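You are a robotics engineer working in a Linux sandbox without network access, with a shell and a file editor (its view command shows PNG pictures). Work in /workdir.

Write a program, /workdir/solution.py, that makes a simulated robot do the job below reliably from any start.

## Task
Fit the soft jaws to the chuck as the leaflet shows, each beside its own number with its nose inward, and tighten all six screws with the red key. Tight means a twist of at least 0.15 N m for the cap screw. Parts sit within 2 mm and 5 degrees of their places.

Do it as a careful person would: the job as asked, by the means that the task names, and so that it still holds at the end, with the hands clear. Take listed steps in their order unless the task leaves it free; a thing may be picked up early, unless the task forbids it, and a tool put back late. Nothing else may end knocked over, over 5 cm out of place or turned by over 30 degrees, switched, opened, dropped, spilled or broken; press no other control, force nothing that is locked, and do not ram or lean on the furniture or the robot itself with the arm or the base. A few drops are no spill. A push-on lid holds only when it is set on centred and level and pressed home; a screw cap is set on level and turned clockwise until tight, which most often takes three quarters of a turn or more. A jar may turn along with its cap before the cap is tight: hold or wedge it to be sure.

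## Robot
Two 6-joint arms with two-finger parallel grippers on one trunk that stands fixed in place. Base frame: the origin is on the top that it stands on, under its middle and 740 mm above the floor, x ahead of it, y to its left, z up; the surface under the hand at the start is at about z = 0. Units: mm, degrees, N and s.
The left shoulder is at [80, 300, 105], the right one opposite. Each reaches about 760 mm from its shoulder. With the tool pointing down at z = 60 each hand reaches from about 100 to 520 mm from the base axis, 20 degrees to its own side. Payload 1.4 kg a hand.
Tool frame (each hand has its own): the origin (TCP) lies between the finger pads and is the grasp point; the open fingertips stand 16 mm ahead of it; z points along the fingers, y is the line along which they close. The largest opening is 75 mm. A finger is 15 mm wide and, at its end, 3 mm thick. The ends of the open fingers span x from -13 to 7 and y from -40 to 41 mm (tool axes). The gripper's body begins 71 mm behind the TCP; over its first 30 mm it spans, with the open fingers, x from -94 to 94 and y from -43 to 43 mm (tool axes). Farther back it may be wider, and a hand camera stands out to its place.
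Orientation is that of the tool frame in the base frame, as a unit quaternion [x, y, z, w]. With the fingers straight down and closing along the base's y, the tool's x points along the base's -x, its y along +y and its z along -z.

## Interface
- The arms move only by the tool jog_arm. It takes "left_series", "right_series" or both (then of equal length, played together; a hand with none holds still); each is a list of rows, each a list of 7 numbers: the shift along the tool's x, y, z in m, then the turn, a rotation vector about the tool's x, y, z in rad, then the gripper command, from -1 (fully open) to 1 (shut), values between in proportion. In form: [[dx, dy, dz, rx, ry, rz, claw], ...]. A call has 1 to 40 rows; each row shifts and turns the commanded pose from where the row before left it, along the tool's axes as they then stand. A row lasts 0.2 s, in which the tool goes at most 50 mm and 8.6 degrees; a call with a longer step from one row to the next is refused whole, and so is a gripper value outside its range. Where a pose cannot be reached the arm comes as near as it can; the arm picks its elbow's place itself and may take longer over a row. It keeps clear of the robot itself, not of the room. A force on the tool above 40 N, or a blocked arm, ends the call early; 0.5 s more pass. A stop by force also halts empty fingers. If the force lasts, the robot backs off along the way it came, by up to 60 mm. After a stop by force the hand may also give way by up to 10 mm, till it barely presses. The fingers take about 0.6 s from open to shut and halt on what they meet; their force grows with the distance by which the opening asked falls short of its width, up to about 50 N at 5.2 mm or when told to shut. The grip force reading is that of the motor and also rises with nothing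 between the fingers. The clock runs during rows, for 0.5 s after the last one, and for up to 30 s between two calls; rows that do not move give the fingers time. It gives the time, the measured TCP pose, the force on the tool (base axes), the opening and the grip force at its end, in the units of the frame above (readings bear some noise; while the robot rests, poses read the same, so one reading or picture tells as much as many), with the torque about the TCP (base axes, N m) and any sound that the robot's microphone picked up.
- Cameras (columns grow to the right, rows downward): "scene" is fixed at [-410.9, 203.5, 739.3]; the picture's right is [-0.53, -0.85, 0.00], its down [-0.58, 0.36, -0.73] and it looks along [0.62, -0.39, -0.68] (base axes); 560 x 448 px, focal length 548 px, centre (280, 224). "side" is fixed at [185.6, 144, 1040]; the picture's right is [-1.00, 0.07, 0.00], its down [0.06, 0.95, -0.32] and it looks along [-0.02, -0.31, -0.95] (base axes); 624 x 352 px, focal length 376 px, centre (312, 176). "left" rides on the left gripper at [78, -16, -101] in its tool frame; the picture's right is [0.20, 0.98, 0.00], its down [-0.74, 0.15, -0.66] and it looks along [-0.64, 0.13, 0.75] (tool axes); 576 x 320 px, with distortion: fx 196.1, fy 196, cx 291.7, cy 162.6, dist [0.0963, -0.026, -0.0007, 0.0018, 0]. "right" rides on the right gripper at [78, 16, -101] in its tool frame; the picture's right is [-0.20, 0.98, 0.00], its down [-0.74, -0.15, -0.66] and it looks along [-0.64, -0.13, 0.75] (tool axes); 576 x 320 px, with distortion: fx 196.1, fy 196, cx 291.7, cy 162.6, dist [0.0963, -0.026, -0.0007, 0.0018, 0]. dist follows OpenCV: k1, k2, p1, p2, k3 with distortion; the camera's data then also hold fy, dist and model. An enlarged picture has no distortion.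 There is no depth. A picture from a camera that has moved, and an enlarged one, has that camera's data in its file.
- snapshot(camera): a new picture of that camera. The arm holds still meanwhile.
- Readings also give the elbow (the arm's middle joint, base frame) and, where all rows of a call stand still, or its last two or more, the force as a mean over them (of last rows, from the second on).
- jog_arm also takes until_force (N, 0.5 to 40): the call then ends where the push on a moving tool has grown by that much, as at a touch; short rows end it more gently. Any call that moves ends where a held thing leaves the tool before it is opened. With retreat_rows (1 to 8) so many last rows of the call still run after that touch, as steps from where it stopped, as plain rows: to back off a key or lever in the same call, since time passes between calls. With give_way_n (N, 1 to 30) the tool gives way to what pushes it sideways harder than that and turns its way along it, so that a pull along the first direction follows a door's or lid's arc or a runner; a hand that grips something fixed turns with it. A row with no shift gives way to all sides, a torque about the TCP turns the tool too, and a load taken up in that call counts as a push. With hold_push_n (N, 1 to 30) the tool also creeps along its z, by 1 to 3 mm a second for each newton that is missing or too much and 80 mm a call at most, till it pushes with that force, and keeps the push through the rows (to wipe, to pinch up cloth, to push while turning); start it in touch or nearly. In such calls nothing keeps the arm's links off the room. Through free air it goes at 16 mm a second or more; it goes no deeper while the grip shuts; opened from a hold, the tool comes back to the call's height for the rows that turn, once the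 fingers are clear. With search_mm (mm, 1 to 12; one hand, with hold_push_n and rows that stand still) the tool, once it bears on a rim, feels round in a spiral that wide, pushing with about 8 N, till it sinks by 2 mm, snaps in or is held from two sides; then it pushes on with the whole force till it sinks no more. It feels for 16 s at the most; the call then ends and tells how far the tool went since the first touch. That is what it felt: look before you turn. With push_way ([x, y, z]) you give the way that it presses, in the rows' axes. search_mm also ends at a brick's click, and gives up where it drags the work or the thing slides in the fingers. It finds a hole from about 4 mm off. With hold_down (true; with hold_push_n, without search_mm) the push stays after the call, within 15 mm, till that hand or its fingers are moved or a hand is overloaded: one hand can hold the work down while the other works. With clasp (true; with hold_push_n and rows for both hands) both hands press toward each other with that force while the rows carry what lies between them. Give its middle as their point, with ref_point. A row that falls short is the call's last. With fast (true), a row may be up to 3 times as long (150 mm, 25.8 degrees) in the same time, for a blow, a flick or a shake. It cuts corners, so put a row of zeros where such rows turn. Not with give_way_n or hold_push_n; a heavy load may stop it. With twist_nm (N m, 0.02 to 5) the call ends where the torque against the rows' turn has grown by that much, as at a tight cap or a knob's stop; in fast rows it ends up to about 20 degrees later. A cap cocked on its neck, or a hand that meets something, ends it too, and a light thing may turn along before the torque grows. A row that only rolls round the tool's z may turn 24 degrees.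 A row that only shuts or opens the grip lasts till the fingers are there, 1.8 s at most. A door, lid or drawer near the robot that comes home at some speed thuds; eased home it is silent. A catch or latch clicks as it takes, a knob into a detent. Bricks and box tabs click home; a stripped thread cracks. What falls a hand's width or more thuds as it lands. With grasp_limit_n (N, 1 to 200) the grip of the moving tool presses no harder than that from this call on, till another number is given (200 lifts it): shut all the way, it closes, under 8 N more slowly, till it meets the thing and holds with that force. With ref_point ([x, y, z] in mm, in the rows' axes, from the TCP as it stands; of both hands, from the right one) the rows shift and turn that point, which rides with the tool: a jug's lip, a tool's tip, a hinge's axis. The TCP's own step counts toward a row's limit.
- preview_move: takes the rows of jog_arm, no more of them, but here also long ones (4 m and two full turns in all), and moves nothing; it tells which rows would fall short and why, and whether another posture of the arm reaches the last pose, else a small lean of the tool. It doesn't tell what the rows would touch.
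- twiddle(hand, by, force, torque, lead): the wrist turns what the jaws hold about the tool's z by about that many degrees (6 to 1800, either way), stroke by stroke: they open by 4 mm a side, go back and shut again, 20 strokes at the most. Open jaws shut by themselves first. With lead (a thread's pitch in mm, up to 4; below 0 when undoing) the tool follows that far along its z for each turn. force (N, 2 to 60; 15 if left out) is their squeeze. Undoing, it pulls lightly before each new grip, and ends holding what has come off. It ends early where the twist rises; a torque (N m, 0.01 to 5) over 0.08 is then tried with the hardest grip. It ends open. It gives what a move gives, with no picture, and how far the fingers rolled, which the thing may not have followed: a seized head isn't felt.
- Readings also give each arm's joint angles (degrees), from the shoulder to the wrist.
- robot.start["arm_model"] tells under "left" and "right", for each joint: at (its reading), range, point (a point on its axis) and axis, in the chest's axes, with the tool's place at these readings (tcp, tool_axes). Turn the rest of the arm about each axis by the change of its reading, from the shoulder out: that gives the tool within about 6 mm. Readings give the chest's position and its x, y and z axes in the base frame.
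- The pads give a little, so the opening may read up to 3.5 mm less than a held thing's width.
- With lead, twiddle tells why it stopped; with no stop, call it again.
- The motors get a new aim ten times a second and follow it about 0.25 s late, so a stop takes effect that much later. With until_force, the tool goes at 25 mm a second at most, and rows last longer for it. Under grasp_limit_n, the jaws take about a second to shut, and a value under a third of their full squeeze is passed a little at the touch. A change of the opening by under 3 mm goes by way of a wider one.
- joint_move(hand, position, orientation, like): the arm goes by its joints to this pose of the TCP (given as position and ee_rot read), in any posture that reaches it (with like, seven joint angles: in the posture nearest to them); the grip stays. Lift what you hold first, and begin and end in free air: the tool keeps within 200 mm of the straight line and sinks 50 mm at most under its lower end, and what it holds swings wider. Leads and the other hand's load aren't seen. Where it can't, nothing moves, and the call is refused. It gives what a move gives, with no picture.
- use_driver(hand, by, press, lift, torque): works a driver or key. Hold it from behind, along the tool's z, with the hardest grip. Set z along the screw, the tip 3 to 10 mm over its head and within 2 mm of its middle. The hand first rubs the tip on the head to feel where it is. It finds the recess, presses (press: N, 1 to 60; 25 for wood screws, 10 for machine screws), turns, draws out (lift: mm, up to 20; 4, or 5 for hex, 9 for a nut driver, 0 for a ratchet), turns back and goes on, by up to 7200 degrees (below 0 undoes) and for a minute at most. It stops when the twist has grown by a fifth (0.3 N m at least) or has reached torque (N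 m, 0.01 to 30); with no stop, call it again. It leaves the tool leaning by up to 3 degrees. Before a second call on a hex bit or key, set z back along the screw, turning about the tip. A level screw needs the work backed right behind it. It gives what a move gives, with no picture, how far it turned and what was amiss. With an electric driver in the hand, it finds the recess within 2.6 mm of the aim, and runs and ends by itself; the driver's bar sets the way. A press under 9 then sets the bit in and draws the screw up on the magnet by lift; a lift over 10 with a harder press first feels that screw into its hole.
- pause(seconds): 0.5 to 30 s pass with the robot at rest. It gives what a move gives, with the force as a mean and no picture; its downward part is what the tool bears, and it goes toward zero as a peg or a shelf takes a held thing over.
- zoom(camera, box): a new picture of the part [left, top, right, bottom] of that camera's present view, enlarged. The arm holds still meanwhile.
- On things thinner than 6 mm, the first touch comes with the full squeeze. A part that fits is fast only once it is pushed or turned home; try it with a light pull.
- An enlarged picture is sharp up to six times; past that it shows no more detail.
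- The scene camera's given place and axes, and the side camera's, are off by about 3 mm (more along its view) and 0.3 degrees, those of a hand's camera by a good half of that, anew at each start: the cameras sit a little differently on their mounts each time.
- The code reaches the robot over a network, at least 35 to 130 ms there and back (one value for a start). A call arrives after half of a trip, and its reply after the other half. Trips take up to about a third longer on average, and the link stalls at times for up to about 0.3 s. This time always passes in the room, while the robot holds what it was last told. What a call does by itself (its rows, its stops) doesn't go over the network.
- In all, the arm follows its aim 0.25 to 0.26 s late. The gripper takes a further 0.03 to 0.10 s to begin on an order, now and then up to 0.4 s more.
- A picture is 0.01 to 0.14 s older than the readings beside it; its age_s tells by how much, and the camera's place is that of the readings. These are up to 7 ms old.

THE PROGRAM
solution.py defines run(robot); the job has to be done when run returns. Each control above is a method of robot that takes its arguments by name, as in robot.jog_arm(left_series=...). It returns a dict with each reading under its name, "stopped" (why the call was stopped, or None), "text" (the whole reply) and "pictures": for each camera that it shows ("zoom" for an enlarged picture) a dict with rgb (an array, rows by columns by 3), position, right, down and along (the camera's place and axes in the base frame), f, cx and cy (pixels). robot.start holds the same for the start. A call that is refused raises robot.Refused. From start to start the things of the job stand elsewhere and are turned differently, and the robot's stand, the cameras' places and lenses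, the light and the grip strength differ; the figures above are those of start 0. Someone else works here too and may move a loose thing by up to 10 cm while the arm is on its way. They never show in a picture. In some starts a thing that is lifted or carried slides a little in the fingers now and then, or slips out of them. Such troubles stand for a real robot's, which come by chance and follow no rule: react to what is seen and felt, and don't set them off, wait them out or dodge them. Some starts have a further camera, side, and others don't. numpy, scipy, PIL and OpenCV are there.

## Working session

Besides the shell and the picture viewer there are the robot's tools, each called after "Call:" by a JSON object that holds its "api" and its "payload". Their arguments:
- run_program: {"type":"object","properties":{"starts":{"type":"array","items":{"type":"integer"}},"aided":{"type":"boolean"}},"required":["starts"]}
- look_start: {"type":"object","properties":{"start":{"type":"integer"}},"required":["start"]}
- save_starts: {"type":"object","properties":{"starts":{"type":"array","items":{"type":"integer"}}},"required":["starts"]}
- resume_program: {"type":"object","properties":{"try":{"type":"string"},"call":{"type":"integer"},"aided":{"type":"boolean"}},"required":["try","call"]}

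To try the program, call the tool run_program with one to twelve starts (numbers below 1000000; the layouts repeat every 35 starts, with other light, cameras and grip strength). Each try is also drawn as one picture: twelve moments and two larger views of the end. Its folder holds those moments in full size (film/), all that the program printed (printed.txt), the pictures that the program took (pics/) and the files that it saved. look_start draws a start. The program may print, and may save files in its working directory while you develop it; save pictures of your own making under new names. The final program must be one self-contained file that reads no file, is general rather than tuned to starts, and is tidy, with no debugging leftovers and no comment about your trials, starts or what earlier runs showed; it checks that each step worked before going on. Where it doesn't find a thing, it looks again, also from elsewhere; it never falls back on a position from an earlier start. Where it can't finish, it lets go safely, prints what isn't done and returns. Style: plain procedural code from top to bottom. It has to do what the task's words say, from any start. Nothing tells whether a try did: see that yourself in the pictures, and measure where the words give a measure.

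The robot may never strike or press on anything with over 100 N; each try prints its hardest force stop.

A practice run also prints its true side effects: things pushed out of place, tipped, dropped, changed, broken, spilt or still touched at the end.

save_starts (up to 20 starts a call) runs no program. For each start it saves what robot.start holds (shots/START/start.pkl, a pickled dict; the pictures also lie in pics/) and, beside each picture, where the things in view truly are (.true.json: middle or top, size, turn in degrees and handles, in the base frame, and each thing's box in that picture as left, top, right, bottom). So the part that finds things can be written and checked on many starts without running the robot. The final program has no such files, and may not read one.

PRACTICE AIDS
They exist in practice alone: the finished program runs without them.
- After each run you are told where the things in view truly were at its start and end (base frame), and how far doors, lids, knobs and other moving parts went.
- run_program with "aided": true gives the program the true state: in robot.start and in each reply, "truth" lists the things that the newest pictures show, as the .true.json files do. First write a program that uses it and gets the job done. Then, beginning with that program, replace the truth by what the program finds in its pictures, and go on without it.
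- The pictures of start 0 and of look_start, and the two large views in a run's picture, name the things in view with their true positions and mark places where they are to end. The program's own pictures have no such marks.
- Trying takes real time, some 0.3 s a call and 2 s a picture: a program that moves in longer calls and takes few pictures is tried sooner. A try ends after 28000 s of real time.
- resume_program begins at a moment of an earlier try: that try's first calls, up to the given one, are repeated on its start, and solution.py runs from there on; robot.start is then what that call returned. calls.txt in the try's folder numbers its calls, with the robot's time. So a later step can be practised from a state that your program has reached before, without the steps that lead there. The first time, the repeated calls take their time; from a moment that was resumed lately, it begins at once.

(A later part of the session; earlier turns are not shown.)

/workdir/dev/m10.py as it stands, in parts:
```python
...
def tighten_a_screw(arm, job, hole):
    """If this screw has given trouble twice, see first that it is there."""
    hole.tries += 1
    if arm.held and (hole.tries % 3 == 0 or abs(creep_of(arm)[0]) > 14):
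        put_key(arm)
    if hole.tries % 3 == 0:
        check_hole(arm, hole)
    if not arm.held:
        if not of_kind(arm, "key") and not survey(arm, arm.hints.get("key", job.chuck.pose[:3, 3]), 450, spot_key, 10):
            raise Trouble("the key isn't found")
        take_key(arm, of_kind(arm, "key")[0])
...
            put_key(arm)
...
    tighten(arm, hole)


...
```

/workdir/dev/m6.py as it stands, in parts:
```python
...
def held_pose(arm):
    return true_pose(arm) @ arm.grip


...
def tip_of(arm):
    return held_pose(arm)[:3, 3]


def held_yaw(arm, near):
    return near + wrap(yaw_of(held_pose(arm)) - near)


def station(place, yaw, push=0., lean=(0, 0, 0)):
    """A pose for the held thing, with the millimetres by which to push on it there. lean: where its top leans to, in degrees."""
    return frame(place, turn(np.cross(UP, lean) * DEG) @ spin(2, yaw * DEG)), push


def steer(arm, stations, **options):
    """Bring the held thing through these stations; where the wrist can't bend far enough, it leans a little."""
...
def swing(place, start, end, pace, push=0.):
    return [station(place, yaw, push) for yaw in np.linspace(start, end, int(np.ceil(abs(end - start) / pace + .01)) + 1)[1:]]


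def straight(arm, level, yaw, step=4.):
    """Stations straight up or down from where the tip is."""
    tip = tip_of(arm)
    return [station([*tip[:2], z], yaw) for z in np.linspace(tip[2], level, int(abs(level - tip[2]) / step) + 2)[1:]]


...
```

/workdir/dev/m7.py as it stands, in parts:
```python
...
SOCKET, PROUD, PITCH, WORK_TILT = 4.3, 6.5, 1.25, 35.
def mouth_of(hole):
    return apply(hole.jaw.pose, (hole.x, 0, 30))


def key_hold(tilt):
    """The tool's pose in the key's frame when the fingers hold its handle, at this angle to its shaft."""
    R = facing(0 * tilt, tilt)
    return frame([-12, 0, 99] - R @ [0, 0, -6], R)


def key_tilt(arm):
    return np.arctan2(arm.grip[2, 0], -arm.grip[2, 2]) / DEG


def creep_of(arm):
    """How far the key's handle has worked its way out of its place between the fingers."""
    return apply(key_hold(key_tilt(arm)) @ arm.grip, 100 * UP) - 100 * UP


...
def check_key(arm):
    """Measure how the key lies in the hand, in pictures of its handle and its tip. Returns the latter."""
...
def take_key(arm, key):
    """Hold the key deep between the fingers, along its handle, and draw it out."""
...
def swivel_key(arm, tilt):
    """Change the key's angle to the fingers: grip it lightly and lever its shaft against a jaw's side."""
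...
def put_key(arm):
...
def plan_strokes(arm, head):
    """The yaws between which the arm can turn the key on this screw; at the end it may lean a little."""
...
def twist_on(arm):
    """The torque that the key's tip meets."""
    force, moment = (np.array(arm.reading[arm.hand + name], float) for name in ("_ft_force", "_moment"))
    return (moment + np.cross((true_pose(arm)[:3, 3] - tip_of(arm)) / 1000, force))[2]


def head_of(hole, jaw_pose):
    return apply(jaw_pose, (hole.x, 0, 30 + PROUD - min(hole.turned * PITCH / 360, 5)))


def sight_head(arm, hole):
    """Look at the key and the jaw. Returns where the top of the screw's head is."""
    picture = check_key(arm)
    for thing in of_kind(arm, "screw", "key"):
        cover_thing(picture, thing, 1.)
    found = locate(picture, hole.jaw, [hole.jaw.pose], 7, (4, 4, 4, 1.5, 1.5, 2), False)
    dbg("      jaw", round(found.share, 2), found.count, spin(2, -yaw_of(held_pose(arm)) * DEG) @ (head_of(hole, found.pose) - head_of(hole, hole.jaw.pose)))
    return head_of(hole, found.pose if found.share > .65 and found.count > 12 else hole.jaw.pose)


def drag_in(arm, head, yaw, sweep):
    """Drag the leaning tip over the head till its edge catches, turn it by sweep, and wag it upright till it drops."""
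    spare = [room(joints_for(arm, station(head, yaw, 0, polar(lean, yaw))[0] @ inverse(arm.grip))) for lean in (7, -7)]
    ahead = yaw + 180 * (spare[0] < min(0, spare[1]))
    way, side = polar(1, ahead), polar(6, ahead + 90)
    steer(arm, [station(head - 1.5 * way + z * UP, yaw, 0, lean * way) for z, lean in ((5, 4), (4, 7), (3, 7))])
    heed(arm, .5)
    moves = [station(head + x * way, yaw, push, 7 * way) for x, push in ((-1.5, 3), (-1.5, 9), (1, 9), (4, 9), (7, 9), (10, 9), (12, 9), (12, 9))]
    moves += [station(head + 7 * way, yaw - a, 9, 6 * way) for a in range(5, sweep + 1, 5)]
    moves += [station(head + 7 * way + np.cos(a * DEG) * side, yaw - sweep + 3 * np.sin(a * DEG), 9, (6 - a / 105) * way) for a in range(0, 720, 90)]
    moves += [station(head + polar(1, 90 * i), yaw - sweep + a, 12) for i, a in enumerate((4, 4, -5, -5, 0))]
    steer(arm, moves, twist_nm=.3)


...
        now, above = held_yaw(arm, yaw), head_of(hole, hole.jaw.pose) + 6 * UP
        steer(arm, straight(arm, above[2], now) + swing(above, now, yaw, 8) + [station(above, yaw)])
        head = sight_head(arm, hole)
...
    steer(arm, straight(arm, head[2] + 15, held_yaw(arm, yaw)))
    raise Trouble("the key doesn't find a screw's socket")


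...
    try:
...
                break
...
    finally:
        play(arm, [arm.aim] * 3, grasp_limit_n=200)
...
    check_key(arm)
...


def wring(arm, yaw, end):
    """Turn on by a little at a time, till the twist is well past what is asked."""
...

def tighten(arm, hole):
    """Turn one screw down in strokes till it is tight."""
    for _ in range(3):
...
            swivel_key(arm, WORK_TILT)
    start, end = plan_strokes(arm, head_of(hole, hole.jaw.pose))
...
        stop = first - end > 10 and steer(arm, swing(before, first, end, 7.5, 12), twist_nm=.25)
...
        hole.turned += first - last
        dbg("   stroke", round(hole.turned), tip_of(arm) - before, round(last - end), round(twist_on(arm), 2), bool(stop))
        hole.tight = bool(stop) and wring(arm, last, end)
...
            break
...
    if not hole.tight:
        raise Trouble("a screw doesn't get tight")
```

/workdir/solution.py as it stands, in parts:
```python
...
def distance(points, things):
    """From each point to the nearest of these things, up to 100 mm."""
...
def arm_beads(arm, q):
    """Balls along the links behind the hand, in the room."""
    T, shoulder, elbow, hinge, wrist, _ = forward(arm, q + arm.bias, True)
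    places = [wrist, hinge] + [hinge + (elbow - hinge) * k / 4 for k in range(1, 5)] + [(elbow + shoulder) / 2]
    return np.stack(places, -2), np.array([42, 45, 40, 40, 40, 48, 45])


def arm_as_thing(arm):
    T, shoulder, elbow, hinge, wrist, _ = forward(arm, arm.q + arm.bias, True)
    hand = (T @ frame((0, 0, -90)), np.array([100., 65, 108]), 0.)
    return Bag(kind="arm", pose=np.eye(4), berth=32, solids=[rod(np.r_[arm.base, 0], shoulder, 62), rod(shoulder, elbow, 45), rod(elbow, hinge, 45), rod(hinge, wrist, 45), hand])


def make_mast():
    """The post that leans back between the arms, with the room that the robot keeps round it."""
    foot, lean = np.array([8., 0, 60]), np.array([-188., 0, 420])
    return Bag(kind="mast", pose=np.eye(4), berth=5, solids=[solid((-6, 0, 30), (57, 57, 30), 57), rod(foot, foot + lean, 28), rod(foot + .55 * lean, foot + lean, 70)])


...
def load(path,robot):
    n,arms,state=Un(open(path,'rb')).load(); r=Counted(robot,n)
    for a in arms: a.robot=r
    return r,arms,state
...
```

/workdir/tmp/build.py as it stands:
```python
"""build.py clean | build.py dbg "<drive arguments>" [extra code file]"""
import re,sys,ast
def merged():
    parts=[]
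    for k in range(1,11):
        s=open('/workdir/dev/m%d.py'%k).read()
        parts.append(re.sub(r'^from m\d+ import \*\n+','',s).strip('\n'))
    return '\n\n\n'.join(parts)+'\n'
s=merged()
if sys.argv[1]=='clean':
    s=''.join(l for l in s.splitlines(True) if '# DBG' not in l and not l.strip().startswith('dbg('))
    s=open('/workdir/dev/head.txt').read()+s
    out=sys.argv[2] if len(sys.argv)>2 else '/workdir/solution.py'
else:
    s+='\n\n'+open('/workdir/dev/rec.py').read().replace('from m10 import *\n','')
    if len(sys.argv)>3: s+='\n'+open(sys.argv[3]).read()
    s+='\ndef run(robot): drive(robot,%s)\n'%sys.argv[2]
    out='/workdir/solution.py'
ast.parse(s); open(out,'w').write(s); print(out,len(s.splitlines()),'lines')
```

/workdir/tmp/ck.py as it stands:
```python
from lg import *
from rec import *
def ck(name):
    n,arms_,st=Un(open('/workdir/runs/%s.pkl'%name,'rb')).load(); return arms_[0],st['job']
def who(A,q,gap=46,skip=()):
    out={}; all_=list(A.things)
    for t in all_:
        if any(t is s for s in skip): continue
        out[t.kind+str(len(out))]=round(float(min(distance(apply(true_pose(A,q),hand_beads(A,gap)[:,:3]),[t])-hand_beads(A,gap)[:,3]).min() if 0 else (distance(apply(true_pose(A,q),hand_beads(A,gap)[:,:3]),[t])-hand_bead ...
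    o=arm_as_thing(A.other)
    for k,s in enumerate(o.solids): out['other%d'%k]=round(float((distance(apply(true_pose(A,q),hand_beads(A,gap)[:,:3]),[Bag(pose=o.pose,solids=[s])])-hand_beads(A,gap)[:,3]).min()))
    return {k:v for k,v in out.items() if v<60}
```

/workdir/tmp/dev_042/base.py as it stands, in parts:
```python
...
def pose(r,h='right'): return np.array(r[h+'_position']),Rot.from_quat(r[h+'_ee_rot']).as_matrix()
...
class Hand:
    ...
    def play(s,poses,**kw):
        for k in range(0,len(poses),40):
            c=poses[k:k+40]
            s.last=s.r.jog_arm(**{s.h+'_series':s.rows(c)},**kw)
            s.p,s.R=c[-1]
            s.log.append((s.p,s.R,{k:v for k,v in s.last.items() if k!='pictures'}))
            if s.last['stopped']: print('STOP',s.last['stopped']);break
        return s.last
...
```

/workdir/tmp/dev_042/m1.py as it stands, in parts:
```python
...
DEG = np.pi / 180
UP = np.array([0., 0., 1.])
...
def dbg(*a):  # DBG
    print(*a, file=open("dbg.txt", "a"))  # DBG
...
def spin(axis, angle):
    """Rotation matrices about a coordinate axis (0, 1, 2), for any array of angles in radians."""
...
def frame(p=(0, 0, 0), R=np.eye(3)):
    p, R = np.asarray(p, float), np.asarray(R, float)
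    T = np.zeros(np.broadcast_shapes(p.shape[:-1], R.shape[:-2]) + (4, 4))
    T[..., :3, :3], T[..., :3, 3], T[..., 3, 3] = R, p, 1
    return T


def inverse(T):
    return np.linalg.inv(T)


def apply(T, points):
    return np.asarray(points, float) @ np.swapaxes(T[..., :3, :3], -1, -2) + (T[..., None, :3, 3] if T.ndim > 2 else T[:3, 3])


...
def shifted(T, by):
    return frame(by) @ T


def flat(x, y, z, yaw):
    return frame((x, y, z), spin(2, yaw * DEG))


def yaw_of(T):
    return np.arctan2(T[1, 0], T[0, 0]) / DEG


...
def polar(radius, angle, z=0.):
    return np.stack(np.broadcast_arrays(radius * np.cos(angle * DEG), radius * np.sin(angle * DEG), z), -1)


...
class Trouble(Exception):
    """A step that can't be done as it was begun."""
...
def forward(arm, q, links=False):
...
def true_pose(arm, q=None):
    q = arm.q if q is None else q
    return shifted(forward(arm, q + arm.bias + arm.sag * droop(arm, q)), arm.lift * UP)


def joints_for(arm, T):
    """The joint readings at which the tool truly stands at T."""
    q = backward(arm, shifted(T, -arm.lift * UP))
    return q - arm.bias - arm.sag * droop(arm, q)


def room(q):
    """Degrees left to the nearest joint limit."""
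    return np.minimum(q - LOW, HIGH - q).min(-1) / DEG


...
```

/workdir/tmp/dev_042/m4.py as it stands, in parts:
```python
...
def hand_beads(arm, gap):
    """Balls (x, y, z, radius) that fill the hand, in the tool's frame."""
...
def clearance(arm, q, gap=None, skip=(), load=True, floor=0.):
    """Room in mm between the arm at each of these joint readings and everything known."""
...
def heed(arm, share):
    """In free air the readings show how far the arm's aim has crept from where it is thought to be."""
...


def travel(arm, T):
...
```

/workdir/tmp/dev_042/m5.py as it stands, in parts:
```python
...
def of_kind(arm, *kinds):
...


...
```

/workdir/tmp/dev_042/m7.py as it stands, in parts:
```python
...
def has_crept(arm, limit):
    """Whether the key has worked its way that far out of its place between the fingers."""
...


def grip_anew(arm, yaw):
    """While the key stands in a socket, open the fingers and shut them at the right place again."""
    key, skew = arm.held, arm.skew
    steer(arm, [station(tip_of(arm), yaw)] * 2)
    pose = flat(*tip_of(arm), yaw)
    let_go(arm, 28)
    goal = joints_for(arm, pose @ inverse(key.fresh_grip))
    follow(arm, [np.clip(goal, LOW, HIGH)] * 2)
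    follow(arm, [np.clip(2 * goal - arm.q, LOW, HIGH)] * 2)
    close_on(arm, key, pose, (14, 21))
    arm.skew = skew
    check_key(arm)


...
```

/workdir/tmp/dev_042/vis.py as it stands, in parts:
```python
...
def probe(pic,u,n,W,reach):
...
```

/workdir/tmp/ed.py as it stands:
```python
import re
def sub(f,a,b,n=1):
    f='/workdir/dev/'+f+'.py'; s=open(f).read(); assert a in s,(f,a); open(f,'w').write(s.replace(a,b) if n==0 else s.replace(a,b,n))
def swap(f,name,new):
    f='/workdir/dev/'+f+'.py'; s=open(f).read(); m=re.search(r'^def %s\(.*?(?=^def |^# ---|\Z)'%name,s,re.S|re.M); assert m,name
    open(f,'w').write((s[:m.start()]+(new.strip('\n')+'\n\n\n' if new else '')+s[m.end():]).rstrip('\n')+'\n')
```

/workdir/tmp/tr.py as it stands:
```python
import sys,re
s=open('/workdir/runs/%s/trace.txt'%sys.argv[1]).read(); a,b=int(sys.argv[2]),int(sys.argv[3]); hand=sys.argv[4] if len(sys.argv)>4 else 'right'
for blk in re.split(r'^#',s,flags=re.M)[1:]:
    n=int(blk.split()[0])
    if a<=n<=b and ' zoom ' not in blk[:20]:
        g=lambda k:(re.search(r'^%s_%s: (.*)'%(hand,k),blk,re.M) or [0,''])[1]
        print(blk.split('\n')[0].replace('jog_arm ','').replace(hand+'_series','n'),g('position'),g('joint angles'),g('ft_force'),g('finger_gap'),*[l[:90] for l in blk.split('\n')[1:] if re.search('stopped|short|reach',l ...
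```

```bash
cd /workdir/tmp; python - <<'EOF'
from ed import *
sub('m7','WAG, LEAN = 1, 6\n\n\n','')
sub('m7','station(head + 7 * way + WAG * np.sin(18 * a * DEG) * side, yaw - a, 9, LEAN * way)','station(head + 7 * way, yaw - a, 9, 6 * way)')
sub('m7','found.share > .7 and found.count > 20 else hole.jaw.pose)','found.share > .65 and found.count > 12 else hole.jaw.pose)')
sub('m7','    return steer(arm, moves, twist_nm=.3)\n','    steer(arm, moves, twist_nm=.3)\n')
swap('m7','find_socket','''
def find_socket(arm, hole, yaws):
    """Set the key into the screw, at the first of these yaws and sweeps that does it. Returns the key's yaw."""
    for k, (yaw, sweep) in enumerate(yaws):
        now, above = held_yaw(arm, yaw), head_of(hole, hole.jaw.pose) + 6 * UP
        steer(arm, straight(arm, above[2], now) + swing(above, now, yaw, 8) + [station(above, yaw)])
        head = sight_head(arm, hole)
        drag_in(arm, head + k // 2 * polar(.6, arm.dice.uniform(0, 360)), yaw, sweep)
        x, y, z = tip_of(arm) - head
        dbg("   entry", k, sweep, spin(2, -yaw * DEG) @ (x, y, z), round(held_yaw(arm, yaw) - yaw))
        if np.hypot(x, y) < 4 and z < .15 * k - 3.3:
            hole.turned += sweep / 2
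            return held_yaw(arm, yaw)
    steer(arm, straight(arm, head[2] + 15, held_yaw(arm, yaw)))
    raise Trouble("the key doesn't find a screw's socket")
''')
swap('m7','grip_anew','''
def reseat_key(arm, yaw):
    """While the key stands in a socket, loosen the grip and push the fingers down to their place on its handle."""
    tip, hold = tip_of(arm), shifted(key_hold(WORK_TILT), creep_of(arm) * [-1, -1, 0])
    steer(arm, [station(tip, yaw, 4)] * 2)
    play(arm, [arm.aim] * 3, grasp_limit_n=1)
    arm.grip = inverse(hold)
    try:
        for push in range(4, 37, 4):
            steer(arm, [station(tip, yaw, push)] * 3)
            if tip_of(arm)[2] < tip[2] + 1.5:
                break
        steer(arm, [station(tip, yaw, 2)] * 2)
    finally:
        play(arm, [arm.aim] * 3, grasp_limit_n=200)
    arm.grip = inverse(true_pose(arm)) @ frame(tip, held_pose(arm)[:3, :3])
    check_key(arm)
    dbg("   reseated", push, creep_of(arm), round(key_tilt(arm), 1))
''')
swap('m7','tighten','''
def tighten(arm, hole):
    """Turn one screw down in strokes till it is tight."""
    for _ in range(3):
        if abs(key_tilt(arm) - WORK_TILT) > 7:
            swivel_key(arm, WORK_TILT)
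    start, end = plan_strokes(arm, head_of(hole, hole.jaw.pose))
    known, blind = [], [(start - 10, 60)] * 3 + [((start + end) / 2 + 30, 60)] * 4
    travel(arm, flat(*mouth_of(hole) + 24 * UP, start - 10) @ inverse(arm.grip))
    for _ in range(50):
        first = find_socket(arm, hole, known + blind)
        dbg("      crept", creep_of(arm), round(key_tilt(arm), 1))
        if creep_of(arm)[2] < -3.5 or abs(key_tilt(arm) - WORK_TILT) > 4:
            reseat_key(arm, first)
        before = tip_of(arm)
        stop = first - end > 10 and steer(arm, swing(before, first, end, 7.5, 12), twist_nm=.25)
        last = held_yaw(arm, first)
        hole.turned += first - last
        dbg("   stroke", round(hole.turned), tip_of(arm) - before, round(last - end), round(twist_on(arm), 2), bool(stop))
        hole.tight = bool(stop) and wring(arm, last, end)
        if hole.tight or hole.turned > 2800:
            break
        known = [(last + 60 * ((start - last + 3) // 60), 0)]
    steer(arm, straight(arm, mouth_of(hole)[2] + 20, held_yaw(arm, first)))
    if not hole.tight:
        raise Trouble("a screw doesn't get tight")
''')
sub('m10','has_crept(arm, 9)','abs(creep_of(arm)[0]) > 14')
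sub('m10','''        take_key(arm, of_kind(arm, "key")[0])
''','''        take_key(arm, of_kind(arm, "key")[0])
        if creep_of(arm)[2] < -8:
            put_key(arm)
            raise Trouble("the key slid in the fingers")
''')
EOF
grep -n "has_crept\|grip_anew\|rock(" ../dev/m*.py; python build.py dbg "resume='042_start91/s14',most_bad=3"; grep "== step 1[3-5]" ../runs/042_start91/dbg.txt
```

```text
/workdir/solution.py 2178 lines
== step 13 call 389 at 523 s cpu 34 sim 512
== step 14 call 389 at 523 s cpu 34 sim 512
== step 15 call 442 at 633 s cpu 35 sim 643
```

```bash
cd /workdir/tmp; python - <<'EOF'
from ed import *
swap('m7','drag_in','''
def drag_in(arm, head, yaw, sweep):
    """Drag the leaning tip over the head till its edge catches, turn it by sweep, and wag it upright till it drops."""
    spare = [room(joints_for(arm, station(head, yaw, 0, polar(lean, yaw))[0] @ inverse(arm.grip))) for lean in (7, -7)]
    ahead = yaw + 180 * (spare[0] < min(0, spare[1]))
    way, side = polar(1, ahead), polar(6, ahead + 90)
    steer(arm, [station(head - 1.5 * way + z * UP, yaw, 0, lean * way) for z, lean in ((5, 4), (4, 7), (3, 7))])
    heed(arm, .5)
    drag = [station(head + x * way, yaw, push, 7 * way) for x, push in ((-1.5, 3), (-1.5, 9), (1, 9), (4, 9), (7, 9), (10, 9), (12, 9))]
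    stop = steer(arm, drag + [station(head + 7 * way, yaw - a, 9, 6 * way) for a in range(5, sweep + 1, 5)], twist_nm=.25)
    yaw = held_yaw(arm, yaw) + 3 if stop else yaw - sweep
    wag = [station(head + 7 * way + np.cos(a * DEG) * side, yaw + 3 * np.sin(a * DEG), 9, (6 - a / 105) * way) for a in range(0, 720, 90)]
    steer(arm, wag + [station(head + polar(1, 90 * i), yaw + a, 12) for i, a in enumerate((4, 4, -5, -5, 0))])
''')
EOF
cd ..; grep -n "TROUBLE\|== step" runs/042_start38/dbg.txt | cut -c1-100 | tail -32
```

```text
85:== step 4 call 167 at 321 s cpu 15 sim 221
102:TROUBLE a screw doesn't find its hole
103:== step 5 call 223 at 390 s cpu 18 sim 308
110:== step 6 call 238 at 405 s cpu 18 sim 325
122:== step 7 call 266 at 431 s cpu 19 sim 363
134:== step 8 call 295 at 459 s cpu 21 sim 402
146:== step 9 call 326 at 491 s cpu 23 sim 449
160:== step 10 call 367 at 536 s cpu 25 sim 511
165:TROUBLE the screw isn't where it was seen
166:== step 11 call 373 at 553 s cpu 32 sim 526
174:TROUBLE the screw isn't where it was seen
175:== step 12 call 382 at 572 s cpu 40 sim 546
182:TROUBLE the screw isn't where it was seen
183:== step 13 call 391 at 593 s cpu 49 sim 567
191:TROUBLE the screw isn't where it was seen
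192:== step 14 call 400 at 613 s cpu 57 sim 586
200:TROUBLE the screw isn't where it was seen
201:== step 15 call 409 at 623 s cpu 61 sim 598
209:TROUBLE the screw isn't where it was seen
210:== step 16 call 418 at 641 s cpu 69 sim 618
217:TROUBLE the screw isn't where it was seen
218:== step 17 call 427 at 659 s cpu 77 sim 635
227:TROUBLE the screw isn't where it was seen
228:== step 18 call 436 at 669 s cpu 80 sim 648
236:TROUBLE the screw isn't where it was seen
237:== step 19 call 445 at 687 s cpu 88 sim 668
244:TROUBLE the screw isn't where it was seen
245:== step 20 call 454 at 705 s cpu 97 sim 687
253:TROUBLE the screw isn't where it was seen
254:== step 21 call 463 at 718 s cpu 103 sim 704
262:TROUBLE the screw isn't where it was seen
263:== step 22 call 472 at 733 s cpu 109 sim 721
```

```bash
cd /workdir; grep -n "TROUBLE\|== step" runs/042_start70/dbg.txt | cut -c1-100 | tail -32; cat runs/042_start70/printed.txt | head -20
```

```text
45:== step 0 call 80 at 137 s cpu 13 sim 91
55:== step 1 call 105 at 203 s cpu 14 sim 125
60:TROUBLE the right hand is held up
61:== step 2 call 112 at 213 s cpu 14 sim 137
77:TROUBLE a jaw doesn't sit
78:== step 3 call 141 at 283 s cpu 17 sim 190
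88:== step 4 call 162 at 312 s cpu 18 sim 213
93:TROUBLE the right hand is held up
96:== step 5 call 168 at 318 s cpu 18 sim 224
101:TROUBLE the right hand is held up
102:== step 6 call 175 at 322 s cpu 18 sim 232
105:TROUBLE the jaw can't be gripped that way
108:== step 7 call 179 at 325 s cpu 18 sim 236
111:TROUBLE the jaw can't be gripped that way
114:== step 8 call 183 at 327 s cpu 18 sim 240
117:TROUBLE the jaw can't be gripped that way
120:== step 9 call 187 at 329 s cpu 18 sim 243
123:TROUBLE the jaw can't be gripped that way
126:== step 10 call 191 at 331 s cpu 19 sim 246
129:TROUBLE the jaw can't be gripped that way
132:== step 11 call 195 at 333 s cpu 19 sim 250
135:TROUBLE the jaw can't be gripped that way
138:== step 12 call 199 at 336 s cpu 19 sim 253
141:TROUBLE the jaw can't be gripped that way
144:== step 13 call 203 at 338 s cpu 19 sim 257
147:TROUBLE the jaw can't be gripped that way
150:== step 14 call 207 at 340 s cpu 19 sim 260
153:TROUBLE the jaw can't be gripped that way
156:== step 15 call 211 at 342 s cpu 19 sim 264
159:TROUBLE the jaw can't be gripped that way
162:== step 16 call 215 at 344 s cpu 19 sim 267
Trying again: the right hand is held up
Trying again: a jaw doesn't sit
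Trying again: the right hand is held up
Trying again: the right hand is held up
Trying again: the jaw can't be gripped that way
Trying again: the jaw can't be gripped that way
Trying again: the jaw can't be gripped that way
Trying again: the jaw can't be gripped that way
Trying again: the jaw can't be gripped that way
Trying again: the jaw can't be gripped that way
Trying again: the jaw can't be gripped that way
Trying again: the jaw can't be gripped that way
Trying again: the jaw can't be gripped that way
Trying again: the jaw can't be gripped that way
Not done: 1 jaws aren't fitted, 6 screws aren't in and 6 aren't tight.
```

```bash
cd /workdir; sed -n '45,112p' runs/042_start70/dbg.txt | cut -c1-260; python tmp/tr.py 042_start70 106 112 | cut -c1-330;  python tmp/tr.py 042_start70 163 176 | cut -c1-330
```

```text
== step 0 call 80 at 137 s cpu 13 sim 91
jaw merits [1, 2, 0] [1.7 1.7 1.7] [1.7 1.7 1.7]
jaw hover 0.94 108 [-0.55  3.34  2.62  0.58 -0.65  0.09]
grasp jaw 26.0 49.9
in hand 0.95 81 [-0.78  0.86  0.27  0.33 -0.72  0.03] gap 26.0
in hand 0.91 77 [-0.04  0.11 -0.01  0.24  0.09  0.  ] gap 26.0
chuck 0.97 115 [-0.08 -1.3   0.37  0.34 -0.08  0.04]
   down [ 0.92  0.81 -0.8   0.1   0.12  0.02]
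   rubbed [ 0.93  0.61 -0.56  0.18  0.19  0.11]
seated 0.93 0.99 [-0.61  0.26  0.63 -0.24  0.41 -0.17]
== step 1 call 105 at 203 s cpu 14 sim 125
jaw merits [1, 0] [1.7 1.7] [1.7 1.7]
jaw hover 0.94 108 [-4.05 -2.69  7.92  0.85  1.41  0.08]
SHORT ["right hand out of reach, approached as far as the arm can: row 1 (row 1: the arm would meet the robot's body; short by 4.0 mm and 0.0 degrees)"]
STOP out of reach 46.0 [90.46 41.05 66.7  67.67 -0.02 86.21]
TROUBLE the right hand is held up
== step 2 call 112 at 213 s cpu 14 sim 137
jaw merits [1, 0] [1.16 1.7 ] [1.84 1.7 ]
jaw hover 0.96 91 [-1.31  3.25  3.1   1.63  0.35  0.62]
grasp jaw 25.7 49.4
in hand 0.95 62 [ 0.6  -0.2   0.02 -0.09  0.46  0.01] gap 25.7
SHORT ["right hand out of reach, approached as far as the arm can: row 5 (row 5: the arm would meet the robot's body; short by 9.0 mm and 5.0 degrees)"]
STOP out of reach 25.7 [106.51 -15.33 125.48  65.39  -0.11 -85.66]
travel short [ 66.17 -33.08  38.95  -6.27  -0.3  -78.1 ]
in hand 0.97 63 [ 0.44  0.26  0.42  0.62 -0.19 -0.19] gap 25.7
chuck 0.92 98 [-1.11 -0.53  0.    0.37 -0.55  0.03]
   down [-1.    0.31  1.72  0.43 -0.35 -0.08]
   rubbed [-0.64  1.2   1.69  0.35 -0.2  -0.29]
   rubbed [-0.49  0.02  1.75  0.27 -0.42 -0.08]
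   rubbed [ 0.    2.65  1.8   1.03 -0.34  0.21]
   rubbed [ 1.26  0.13  1.61  0.47 -0.6  -0.43]
seated 0.95 0.91 [ 1.08  2.72  2.12 -9.67  1.5  -0.99]
TROUBLE a jaw doesn't sit
== step 3 call 141 at 283 s cpu 17 sim 190
jaw merits [1, 0] [1.12 1.92] [1.84 1.92]
jaw hover 0.89 85 [-0.2   1.32  0.62  0.35  0.05 -0.32]
grasp jaw 26.0 50.1
in hand 0.96 68 [-0.05 -1.08  0.24  0.71 -0.19 -0.35] gap 26.0
in hand 0.96 68 [ 0.01 -0.03 -0.04 -0.   -0.06  0.04] gap 26.0
chuck 0.92 95 [-0.07  0.93 -0.41  0.53 -0.68  0.43]
   down [ 0.4   1.19 -0.72  0.77 -0.83 -0.21]
   rubbed [ 0.51  1.52 -0.6   0.99 -0.91 -0.22]
seated 0.95 0.93 [ 0.31 -0.08 -0.58  0.36 -1.12 -0.04]
== step 4 call 162 at 312 s cpu 18 sim 213
jaw merits [1] [1.15] [1.84]
jaw hover 0.96 110 [-1.16  0.16  0.19  0.88  1.54 -0.14]
SHORT ["right hand out of reach, approached as far as the arm can: row 3 (row 3: the arm would meet the robot's body; short by 5.0 mm and 0.0 degrees)"]
STOP out of reach 46.0 [87.74 41.86 65.26 68.84 -7.67 83.75]
TROUBLE the right hand is held up
SHORT ['right hand out of reach, approached as far as the arm can: row 7 (row 7: the arm would meet the other arm; short by 4.0 mm and 0.0 degrees)']
STOP out of reach 46.0 [87.6  42.46 54.47 79.64 -7.74 83.59]
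== step 5 call 168 at 318 s cpu 18 sim 224
jaw merits [1] [1.12] [1.64]
jaw hover 0.91 105 [ 0.6   0.93 -0.15  1.11  0.93  0.05]
SHORT ["right hand out of reach, approached as far as the arm can: row 3 (row 3: the arm would meet the robot's body; short by 4.0 mm and 0.0 degrees)"]
STOP out of reach 46.0 [93.41 41.1  66.8  67.93  7.91 89.44]
TROUBLE the right hand is held up
== step 6 call 175 at 322 s cpu 18 sim 232
jaw merits [1] [1.02] [1.63]
jaw hover 0.95 109 [ 0.8  -0.    0.09  0.94  1.56 -0.25]
TROUBLE the jaw can't be gripped that way
SHORT ['right hand out of reach, approached as far as the arm can: row 2 (row 2: the arm would meet the other arm; short by 6.0 mm and 0.0 degrees)']
STOP out of reach 46.0 [87.72 41.81 55.34 78.35 -7.37 83.41]
== step 7 call 179 at 325 s cpu 18 sim 236
jaw merits [1] [1.08] [1.64]
jaw hover 0.94 108 [-0.85  0.65  0.29  0.95  1.65 -0.  ]
TROUBLE the jaw can't be gripped that way
SHORT ['right hand out of reach, approached as far as the arm can: row 3 (row 3: the arm would meet the other arm; short by 8.0 mm and 0.0 degrees)']
106 {'n': 22} [19.3, 162.9, 79.8] [89.8, 41.5, 0.0, 58.4, 75.5, 90.5, 85.5] [-0.8, -1.7, -1.1] 41.9
107 {'n': 2} [18.9, 163.2, 78.8] [89.8, 41.6, 0.0, 58.3, 75.5, 90.4, 86.0] [-0.1, -1.2, 0.0] 46.0
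109 {'n': 3} [12.1, 161.8, 62.4] [90.5, 41.2, 0.0, 62.9, 71.4, 90.2, 86.8] [0.3, 3.1, 0.9] 46.0
110 {'n': 4} [12.5, 161.1, 46.8] [90.5, 41.0, 0.0, 66.8, 67.5, 90.0, 86.2] [-0.5, 0.7, 0.1] 46.0
111 {'n': 3} [12.4, 161.0, 46.9] [90.5, 41.0, 0.0, 66.9, 67.5, 90.0, 86.2] [-0.2, -0.1, -0.3] 46.0 right hand out of reach, approached as far as the arm can: row 1 (row 1: the arm would mee
112 {'n': 7} [12.7, 160.8, 94.2] [90.5, 41.4, 0.0, 55.3, 78.7, 90.0, 85.9] [0.1, -3.1, -1.0] 46.0
163 {'n': 22} [17.3, 160.4, 87.6] [87.3, 41.0, 0.0, 59.0, 75.6, 82.7, 83.4] [0.2, -3.2, -0.5] 41.9
164 {'n': 2} [14.8, 161.0, 87.0] [87.5, 41.3, 0.0, 58.7, 75.6, 82.6, 83.4] [0.2, -0.7, -1.0] 46.0
166 {'n': 3} [11.9, 161.1, 64.3] [87.8, 41.4, 0.0, 63.8, 70.6, 82.3, 83.8] [-0.1, 2.7, 0.8] 46.0
167 {'n': 4} [12.7, 161.9, 54.2] [87.7, 41.8, 0.0, 65.3, 68.8, 82.3, 83.8] [0.4, 0.2, -0.5] 46.0 right hand out of reach, approached as far as the arm can: row 3 (row 3: the arm would mee
168 {'n': 7} [13.5, 160.1, 97.1] [87.6, 42.5, 0.0, 54.4, 79.7, 82.2, 83.6] [-0.7, -1.6, -0.8] 46.0 right hand out of reach, approached as far as the arm can: row 7 (row 7: the arm would mee
169 {'n': 4} [10.6, 160.5, 83.6] [93.5, 42.3, 0.0, 55.2, 79.1, 97.6, 89.3] [0.7, 2.9, -0.2] 46.0
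170 {'n': 2} [10.6, 160.5, 83.3] [93.4, 42.3, 0.0, 55.2, 79.1, 97.5, 89.3] [0.0, 1.0, 0.4] 46.0
172 {'n': 3} [9.9, 162.9, 62.1] [93.5, 41.4, 0.0, 61.7, 72.6, 97.7, 89.5] [-0.8, 1.4, -0.2] 46.0
173 {'n': 4} [11.5, 161.0, 45.2] [93.4, 41.1, 0.0, 66.1, 68.6, 97.8, 89.4] [0.0, 1.0, 0.1] 46.0
174 {'n': 3} [11.9, 160.5, 41.7] [93.4, 41.1, 0.0, 66.8, 67.9, 97.9, 89.4] [0.3, -3.7, -0.8] 46.0 right hand out of reach, approached as far as the arm can: row 3 (row 3: the arm would mee
175 {'n': 7} [12.0, 161.3, 91.7] [93.4, 41.5, 0.0, 54.7, 79.4, 97.9, 89.2] [-0.6, 0.6, -0.3] 46.0
176 {'n': 4} [13.6, 161.9, 87.2] [87.7, 41.6, 0.0, 58.0, 76.0, 82.6, 83.5] [0.3, -2.1, -0.2] 46.0
```

```bash
cd /workdir; ls runs/042_start70 runs/042_start70/film | head -40; grep -h "would meet" runs/*/trace.txt | sed 's/row [0-9]*//g; s/short by.*//' | sort | uniq -c; cat shots/0/pics/*scene*.true.json 2>/dev/null | head -c 1500
```

```text
runs/042_start70:
calls.txt
dbg.txt
film
film.png
log.pkl
pics
printed.txt
s0.pkl
s1.pkl
s10.pkl
s11.pkl
s12.pkl
s13.pkl
s14.pkl
s15.pkl
s16.pkl
s2.pkl
s3.pkl
s4.pkl
s5.pkl
s6.pkl
s7.pkl
s8.pkl
s9.pkl
solution.py
trace.txt

runs/042_start70/film:
00_0s.png
01_16s.png
02_35s.png
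03_60s.png
04_81s.png
05_97s.png
06_115s.png
07_147s.png
08_174s.png
09_210s.png
10_246s.png
     15 right hand out of reach, approached as far as the arm can:  (: the arm would meet the other arm; 
      6 right hand out of reach, approached as far as the arm can:  (: the arm would meet the robot's body; 
{"time_s": 0.0, "things": [{"name": "soft jaw", "centre": [39.0, -126.0, 15.0], "size": [69.0, 26.0, 30.0], "yaw": -144.0, "tilt": 0, "foot_top_z": [0.0, 30.0], "box": [285, 299, 329, 332]}, {"name": "soft jaw", "centre": [42.0, 139.0, 15.0], "size": [69.0, 26.0, 30.0], "yaw": -179.0, "tilt": 0, "foot_top_z": [0.0, 30.0], "box": [137, 368, 173, 418]}, {"name": "soft jaw", "centre": [192.0, 49.0, 15.0], "size": [69.0, 26.0, 30.0], "yaw": -83.0, "tilt": 0, "foot_top_z": [0.0, 30.0], "box": [149, 277, 192, 313]}, {"name": "cap screw", "centre": [251.0, -306.0, 18.0], "size": [13.0, 13.0, 35.0], "yaw": 11.0, "tilt": 0, "foot_top_z": [0.0, 35.0], "box": [320, 195, 326, 211]}, {"name": "cap screw", "centre": [414.0, -322.0, 24.0], "size": [13.0, 13.0, 35.0], "yaw": 45.0, "tilt": 0, "foot_top_z": [6.0, 41.0], "box": [282, 149, 288, 160]}, {"name": "cap screw", "centre": [418.0, -374.0, 18.0], "size": [13.0, 13.0, 35.0], "yaw": 105.0, "tilt": 0, "foot_top_z": [0.0, 35.0]}, {"name": "cap screw", "centre": [435.0, -181.0, 18.0], "size": [13.0, 13.0, 35.0], "yaw": -167.0, "tilt": 0, "foot_top_z": [0.0, 35.0], "box": [220, 167, 227, 183]}, {"name": "cap screw", "centre": [497.0, -248.0, 18.0], "size": [13.0, 13.0, 35.0], "yaw": 69.0, "tilt": 0, "foot_top_z": [0.0, 35.0], "box": [234, 143, 241, 158]}, {"name": "cap screw", "centre": [548.0, -228.0, 18.0], "size": [13.0, 13.0, 35.0], "yaw": 71.0, "tilt": 0, "foot_top_z": [0.0, 35.0], "box": [216, 135, 222, 150]}, {"name": "t-handle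 hex key
```

View /workdir/runs/042_start70/film.png

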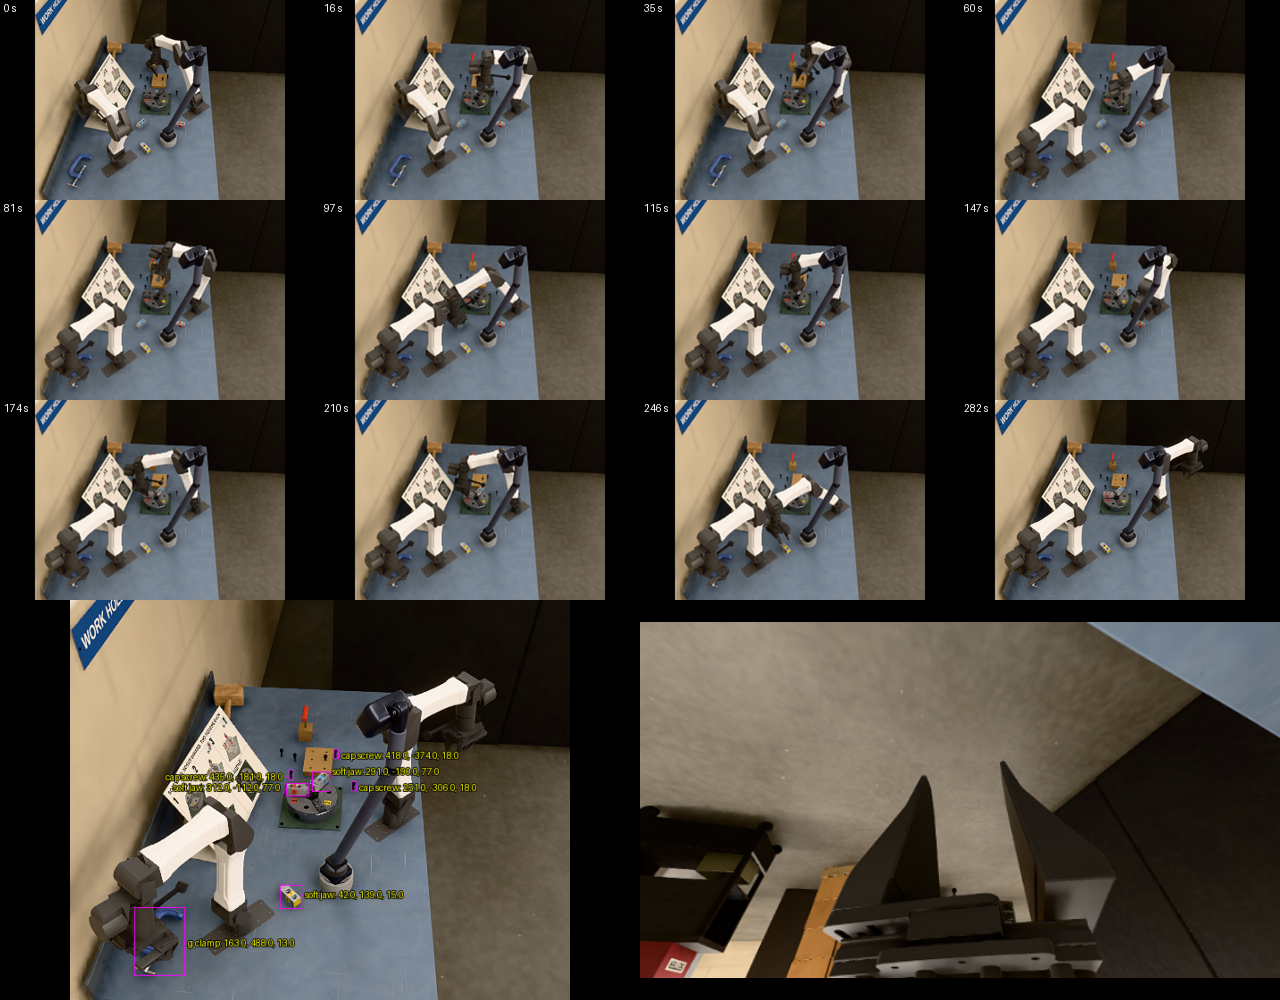

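```bash
cd /workdir/tmp; cat > c1.py <<'EOF'
from ck import *
import glob,re
A,job=ck('042_start70/s4'); A.blocked=[]
print('left q',A.other.q/DEG,'bases',A.base,A.other.base,A.height,A.offset,'bias',A.bias/DEG,A.lift)
for j in of_kind(A,'jaw'): print(j.number,j.pose[:3,3],yaw_of(j.pose))
seen=set()
for f in sorted(glob.glob('/workdir/runs/*/dbg.txt')):
    s=open(f).read()
    for m in re.finditer(r'SHORT (.*)\nSTOP out of reach (\S+) \[(.*?)\]',s):
        q=np.array(m[3].split(),float)*DEG; why=re.search(r'\(row \d+: (.*?)\)',m[1]); why=why[1] if why else m[1]
        if 'meet' not in why or tuple((q/DEG/2).round()) in seen: continue
        seen.add(tuple((q/DEG/2).round()))
        T=forward(A,q); b=hand_beads(A,float(m[2])); P=apply(true_pose(A,q),b[:,:3])
        own=(np.hypot(np.linalg.norm(P[:,:2]-A.base,axis=-1),np.maximum(P[:,2]-85,0))-92-b[:,3]).min()
        print(f.split('/')[3],why[19:],(q/DEG).round(),T[:3,3].round(),{k:v for k,v in who(A,q,float(m[2])).items() if k[:4] in('mast','othe')},'own',round(own),'all',clearance(A,q,float(m[2]),of_kind(A,'jaw')).round())
EOF
python c1.py
```

```text
left q [ 99.76 -10.29  97.42  79.48  -0.17  -0.11] bases [  60. -300.] [ 60. 300.] 105.1 20.00099997500125 bias [-0.   -0.15  0.15  4.46 -0.02  2.45] -4.749196945672401
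1 [  8.48 143.22   7.91] 1.63027551762358
2 [ 273.88 -194.59   62.  ] 105.1031724502671
0 [ 298.37 -102.53   62.  ] -134.89682754973296
042_start70 the robot's body; short by 4.0 mm and 0.0 degrees [90. 41. 67. 68. -0. 86.] [ 12. 161.  47.] {'mast0': 44} own 303 all [19.]
042_start70 the robot's body; short by 9.0 mm and 5.0 degrees [107. -15. 125.  65.  -0. -86.] [ 40. -80.  92.] {'mast0': 32} own 72 all [25.]
042_start70 the robot's body; short by 5.0 mm and 0.0 degrees [88. 42. 65. 69. -8. 84.] [ 13. 162.  54.] {'mast0': 48} own 305 all [17.]
042_start70 the other arm; short by 4.0 mm and 0.0 degrees [88. 42. 54. 80. -8. 84.] [ 14. 160.  97.] {'mast0': 58} own 308 all [8.]
042_start70 the robot's body; short by 4.0 mm and 0.0 degrees [93. 41. 67. 68.  8. 89.] [ 12. 160.  42.] {'mast0': 41} own 303 all [15.]
042_start70 the other arm; short by 6.0 mm and 0.0 degrees [88. 42. 55. 78. -7. 83.] [ 14. 162.  98.] {} own 309 all [10.]
042_start70 the other arm; short by 7.0 mm and 0.0 degrees [87. 43. 53. 81. -8. 84.] [ 16. 160.  97.] {'mast0': 58} own 309 all [7.]
```

```bash
cd /workdir/tmp; cat > c2.py <<'EOF'
from ck import *
A,job=ck('042_start70/s4'); A.blocked=[]
ev=[('body',[90.46,41.05,66.7,67.67,-0.02,86.21],46),('body',[87.74,41.86,65.26,68.84,-7.67,83.75],46),('body',[93.41,41.1,66.8,67.93,7.91,89.44],46),('body',[106.51,-15.33,125.48,65.39,-0.11,-85.66],26),('arm',[87.6,42.46,54.47,79.64,-7.74,83.59],46),('arm',[87.72,41.81,55.34,78.35,-7.37,83.41],46),('ok',[89.8,41.5,58.4,75.5,.5,85.5],46),('ok',[90.5,41.4,55.3,78.7,0,85.9],46),('ok',[93.4,41.5,54.7,79.4,7.9,89.2],46),('ok',[87.3,41,59,75.6,-7.3,83.4],46)]
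A.bias*=0; A.sag*=0; A.lift=0; A.other.bias*=0
o=arm_as_thing(A.other); mast=make_mast()
for why,q,gap in ev:
    q=np.array(q)*DEG; b=hand_beads(A,gap); P=apply(forward(A,q),b[:,:3]); l,r=arm_beads(A,q); P=np.vstack([P,l]); r=np.r_[b[:,3],r]
    out=[]
    for t in (o,mast):
        for k,s in enumerate(t.solids):
            d=distance(P,[Bag(pose=t.pose,solids=[s],berth=t.berth)])-r
            if d.min()<30: out.append((t.kind+str(k),round(d.min()),P[d.argmin()].round().tolist(),int(d.argmin())-len(b)))
    print(why,out)
EOF
python c2.py; ls ../runs/*/printed.txt | head -3; grep -l preview ../runs/*/solution.py
```

```text
body [('arm0', 16, [72.0, 195.0, 88.0], -26), ('arm1', 18, [56.0, 145.0, 287.0], 1)]
body [('arm0', 15, [77.0, 197.0, 87.0], -26), ('arm1', 16, [78.0, 148.0, 287.0], 1)]
body [('arm0', 17, [58.0, 191.0, 112.0], -15), ('arm1', 22, [34.0, 144.0, 286.0], 1), ('mast2', 15, [41.0, 19.0, 295.0], 3)]
body [('mast0', 20, [32.0, -66.0, 77.0], -84), ('mast1', 21, [-20.0, -70.0, 155.0], -18), ('mast2', 19, [1.0, -102.0, 258.0], 0)]
arm [('arm0', 24, [76.0, 192.0, 153.0], -15), ('arm1', 8, [79.0, 148.0, 330.0], 1)]
arm [('arm0', 23, [78.0, 197.0, 131.0], -26), ('arm1', 10, [78.0, 146.0, 331.0], 1)]
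ok [('arm0', 21, [59.0, 196.0, 121.0], -25), ('arm1', 11, [62.0, 147.0, 320.0], 1)]
ok [('arm0', 24, [72.0, 195.0, 135.0], -26), ('arm1', 10, [56.0, 145.0, 334.0], 1), ('arm2', 29, [56.0, 145.0, 334.0], 1)]
ok [('arm0', 26, [66.0, 195.0, 141.0], -26), ('arm1', 14, [34.0, 144.0, 336.0], 1), ('arm2', 26, [34.0, 144.0, 336.0], 1), ('mast2', 23, [41.0, 19.0, 319.0], 3)]
ok [('arm0', 24, [62.0, 193.0, 123.0], -25), ('arm1', 14, [81.0, 144.0, 321.0], 1)]
../runs/004_start3/printed.txt
../runs/005_start3/printed.txt
../runs/006_start5/printed.txt
../runs/033_start35/solution.py
../runs/034_start35/solution.py
```

```bash
cd /workdir; grep -n -B3 -A12 preview runs/034_start35/solution.py | head -60; grep -A6 preview runs/034_start35/trace.txt | head -40 | cut -c1-300; head -30 runs/034_start35/dbg.txt | cut -c1-250
```

```text
16-        if c>75 or c<-30: continue
17-        mid=frame(np.r_[A.base,0]+polar(200,q[0]/DEG*.5,150),facing(q[0]/DEG*.5,12))
18-        rows=[[*(between(a,b_)*[.001,.001,.001,1,1,1]).tolist(),-1] for a,b_ in ((here,mid),(mid,T))]
19:        try: r=robot.preview_move(right_series=rows)
20-        except robot.Refused as e: print('refused',e); continue
21-        out.append((T,q,c,r['text']))
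22-        if len(out)<0: print(p,q/DEG,round(c,1),r['text'],[k for k in r if k not in('text',)])
23-    pickle.dump(out,open('probe.pkl','wb')); print(len(out),time.time()-t0)grep: runs/034_start35/trace.txt: No such file or directory
head: cannot open 'runs/034_start35/dbg.txt' for reading: No such file or directory
```

```bash
cd /workdir; cat runs/034_start35/solution.py | cut -c1-220; cat tmp/mast.py | cut -c1-200; python - <<'EOF'
import pickle,collections,re
o=pickle.load(open('/workdir/runs/034_start35/probe.pkl','rb')); print(len(o))
print(collections.Counter(re.sub(r'[\d.]+','#',t[3]) for t in o).most_common(8))
EOF
```

```text
import sys; sys.path.insert(0,'/workdir/dev')
from drive import *
import pickle,time
def run(robot):
    A,job=begin(robot)
    rng=np.random.default_rng(1); out=[]
    t0=time.time()
    here=read_pose(robot.start,'right')
    while len(out)<1200 and time.time()-t0<400:
        p=np.array([rng.uniform(-200,200),rng.uniform(-230,130),rng.uniform(10,260)])
        b=bearing_of(A,p)
        T=frame(p,facing(b+rng.uniform(-110,110),rng.choice([0,0,rng.uniform(-20,50)]),rng.choice([0,rng.uniform(-20,20)])))
        q=backward(A,T)
        if room(q)<2 or np.linalg.norm(forward(A,q)[:3,3]-p)>1: continue
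        c=clearance(A,q,gap=75,floor=-100)[0]
        if c>75 or c<-30: continue
        mid=frame(np.r_[A.base,0]+polar(200,q[0]/DEG*.5,150),facing(q[0]/DEG*.5,12))
        rows=[[*(between(a,b_)*[.001,.001,.001,1,1,1]).tolist(),-1] for a,b_ in ((here,mid),(mid,T))]
        try: r=robot.preview_move(right_series=rows)
        except robot.Refused as e: print('refused',e); continue
        out.append((T,q,c,r['text']))
        if len(out)<0: print(p,q/DEG,round(c,1),r['text'],[k for k in r if k not in('text',)])
    pickle.dump(out,open('probe.pkl','wb')); print(len(out),time.time()-t0)
from fake import *
from m7 import *
ims=[]
for s in (0,11,21,19,13,31):
    d=pickle.load(open(f'/workdir/shots/{s}/start.pkl','rb'))
    for cam in ('scene','side'):
        if cam not in d['pictures']: continue
        q=d['pictures'][cam]; p=prepare(Bag(rgb=q['rgb'],f=q['f'],cx=q['cx'],cy=q['cy'],pose=camera_pose(q)))
        m=make_mast()
        for part in m.solids: cover(p,corners(Bag(pose=m.pose,solids=[part])))
        ims.append(draw(p,[],text=f'{s} {cam}'))
mont(ims[:9],'/workdir/tmp/a.jpg',3,624)
1200
[('every row is in reach', 777), ("right hand would fall short: row # (row #: the arm would meet the robot's body; short by # mm and # degrees; another posture of the arm reaches the last pose)", 194), ("right hand would fall short: row # (row #: the arm would meet the robot's body; short by # mm and # degrees; no clear posture reaches the last pose from here)", 65), ("right hand would fall short: row # (row #: the arm would meet the robot's body; short by # mm and # degrees; no clear posture reaches the last pose from here; it does with the tool turned by [-#, #, #] degrees about the base axes)", 44), ("right hand would fall short: row # (row #: the arm would meet the robot's body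; short by # mm and # degrees; no clear posture reaches the last pose from here; it does with the tool turned by [#, -#, #] degrees about the base axes)", 37), ("right hand would fall short: row # (row #: the arm would meet the robot's body; short by # mm and # degrees; no clear posture reaches the last pose from here; it does with the tool turned by [#, #, #] degrees about the base axes)", 25), ("right hand would fall short: row # (row #: the arm would meet the robot's body; short by # mm and # degrees; no clear posture reaches the last pose from here; it does with the tool turned by [-#, -#, #] degrees about the base axes)", 19), ("right hand would fall short: row # (row #: the arm would meet the robot's body; short by # mm and # degrees; no clear posture reaches the last pose from here; it does with the tool turned by [#, -#, -#] degrees about the base axes)", 15)]
```

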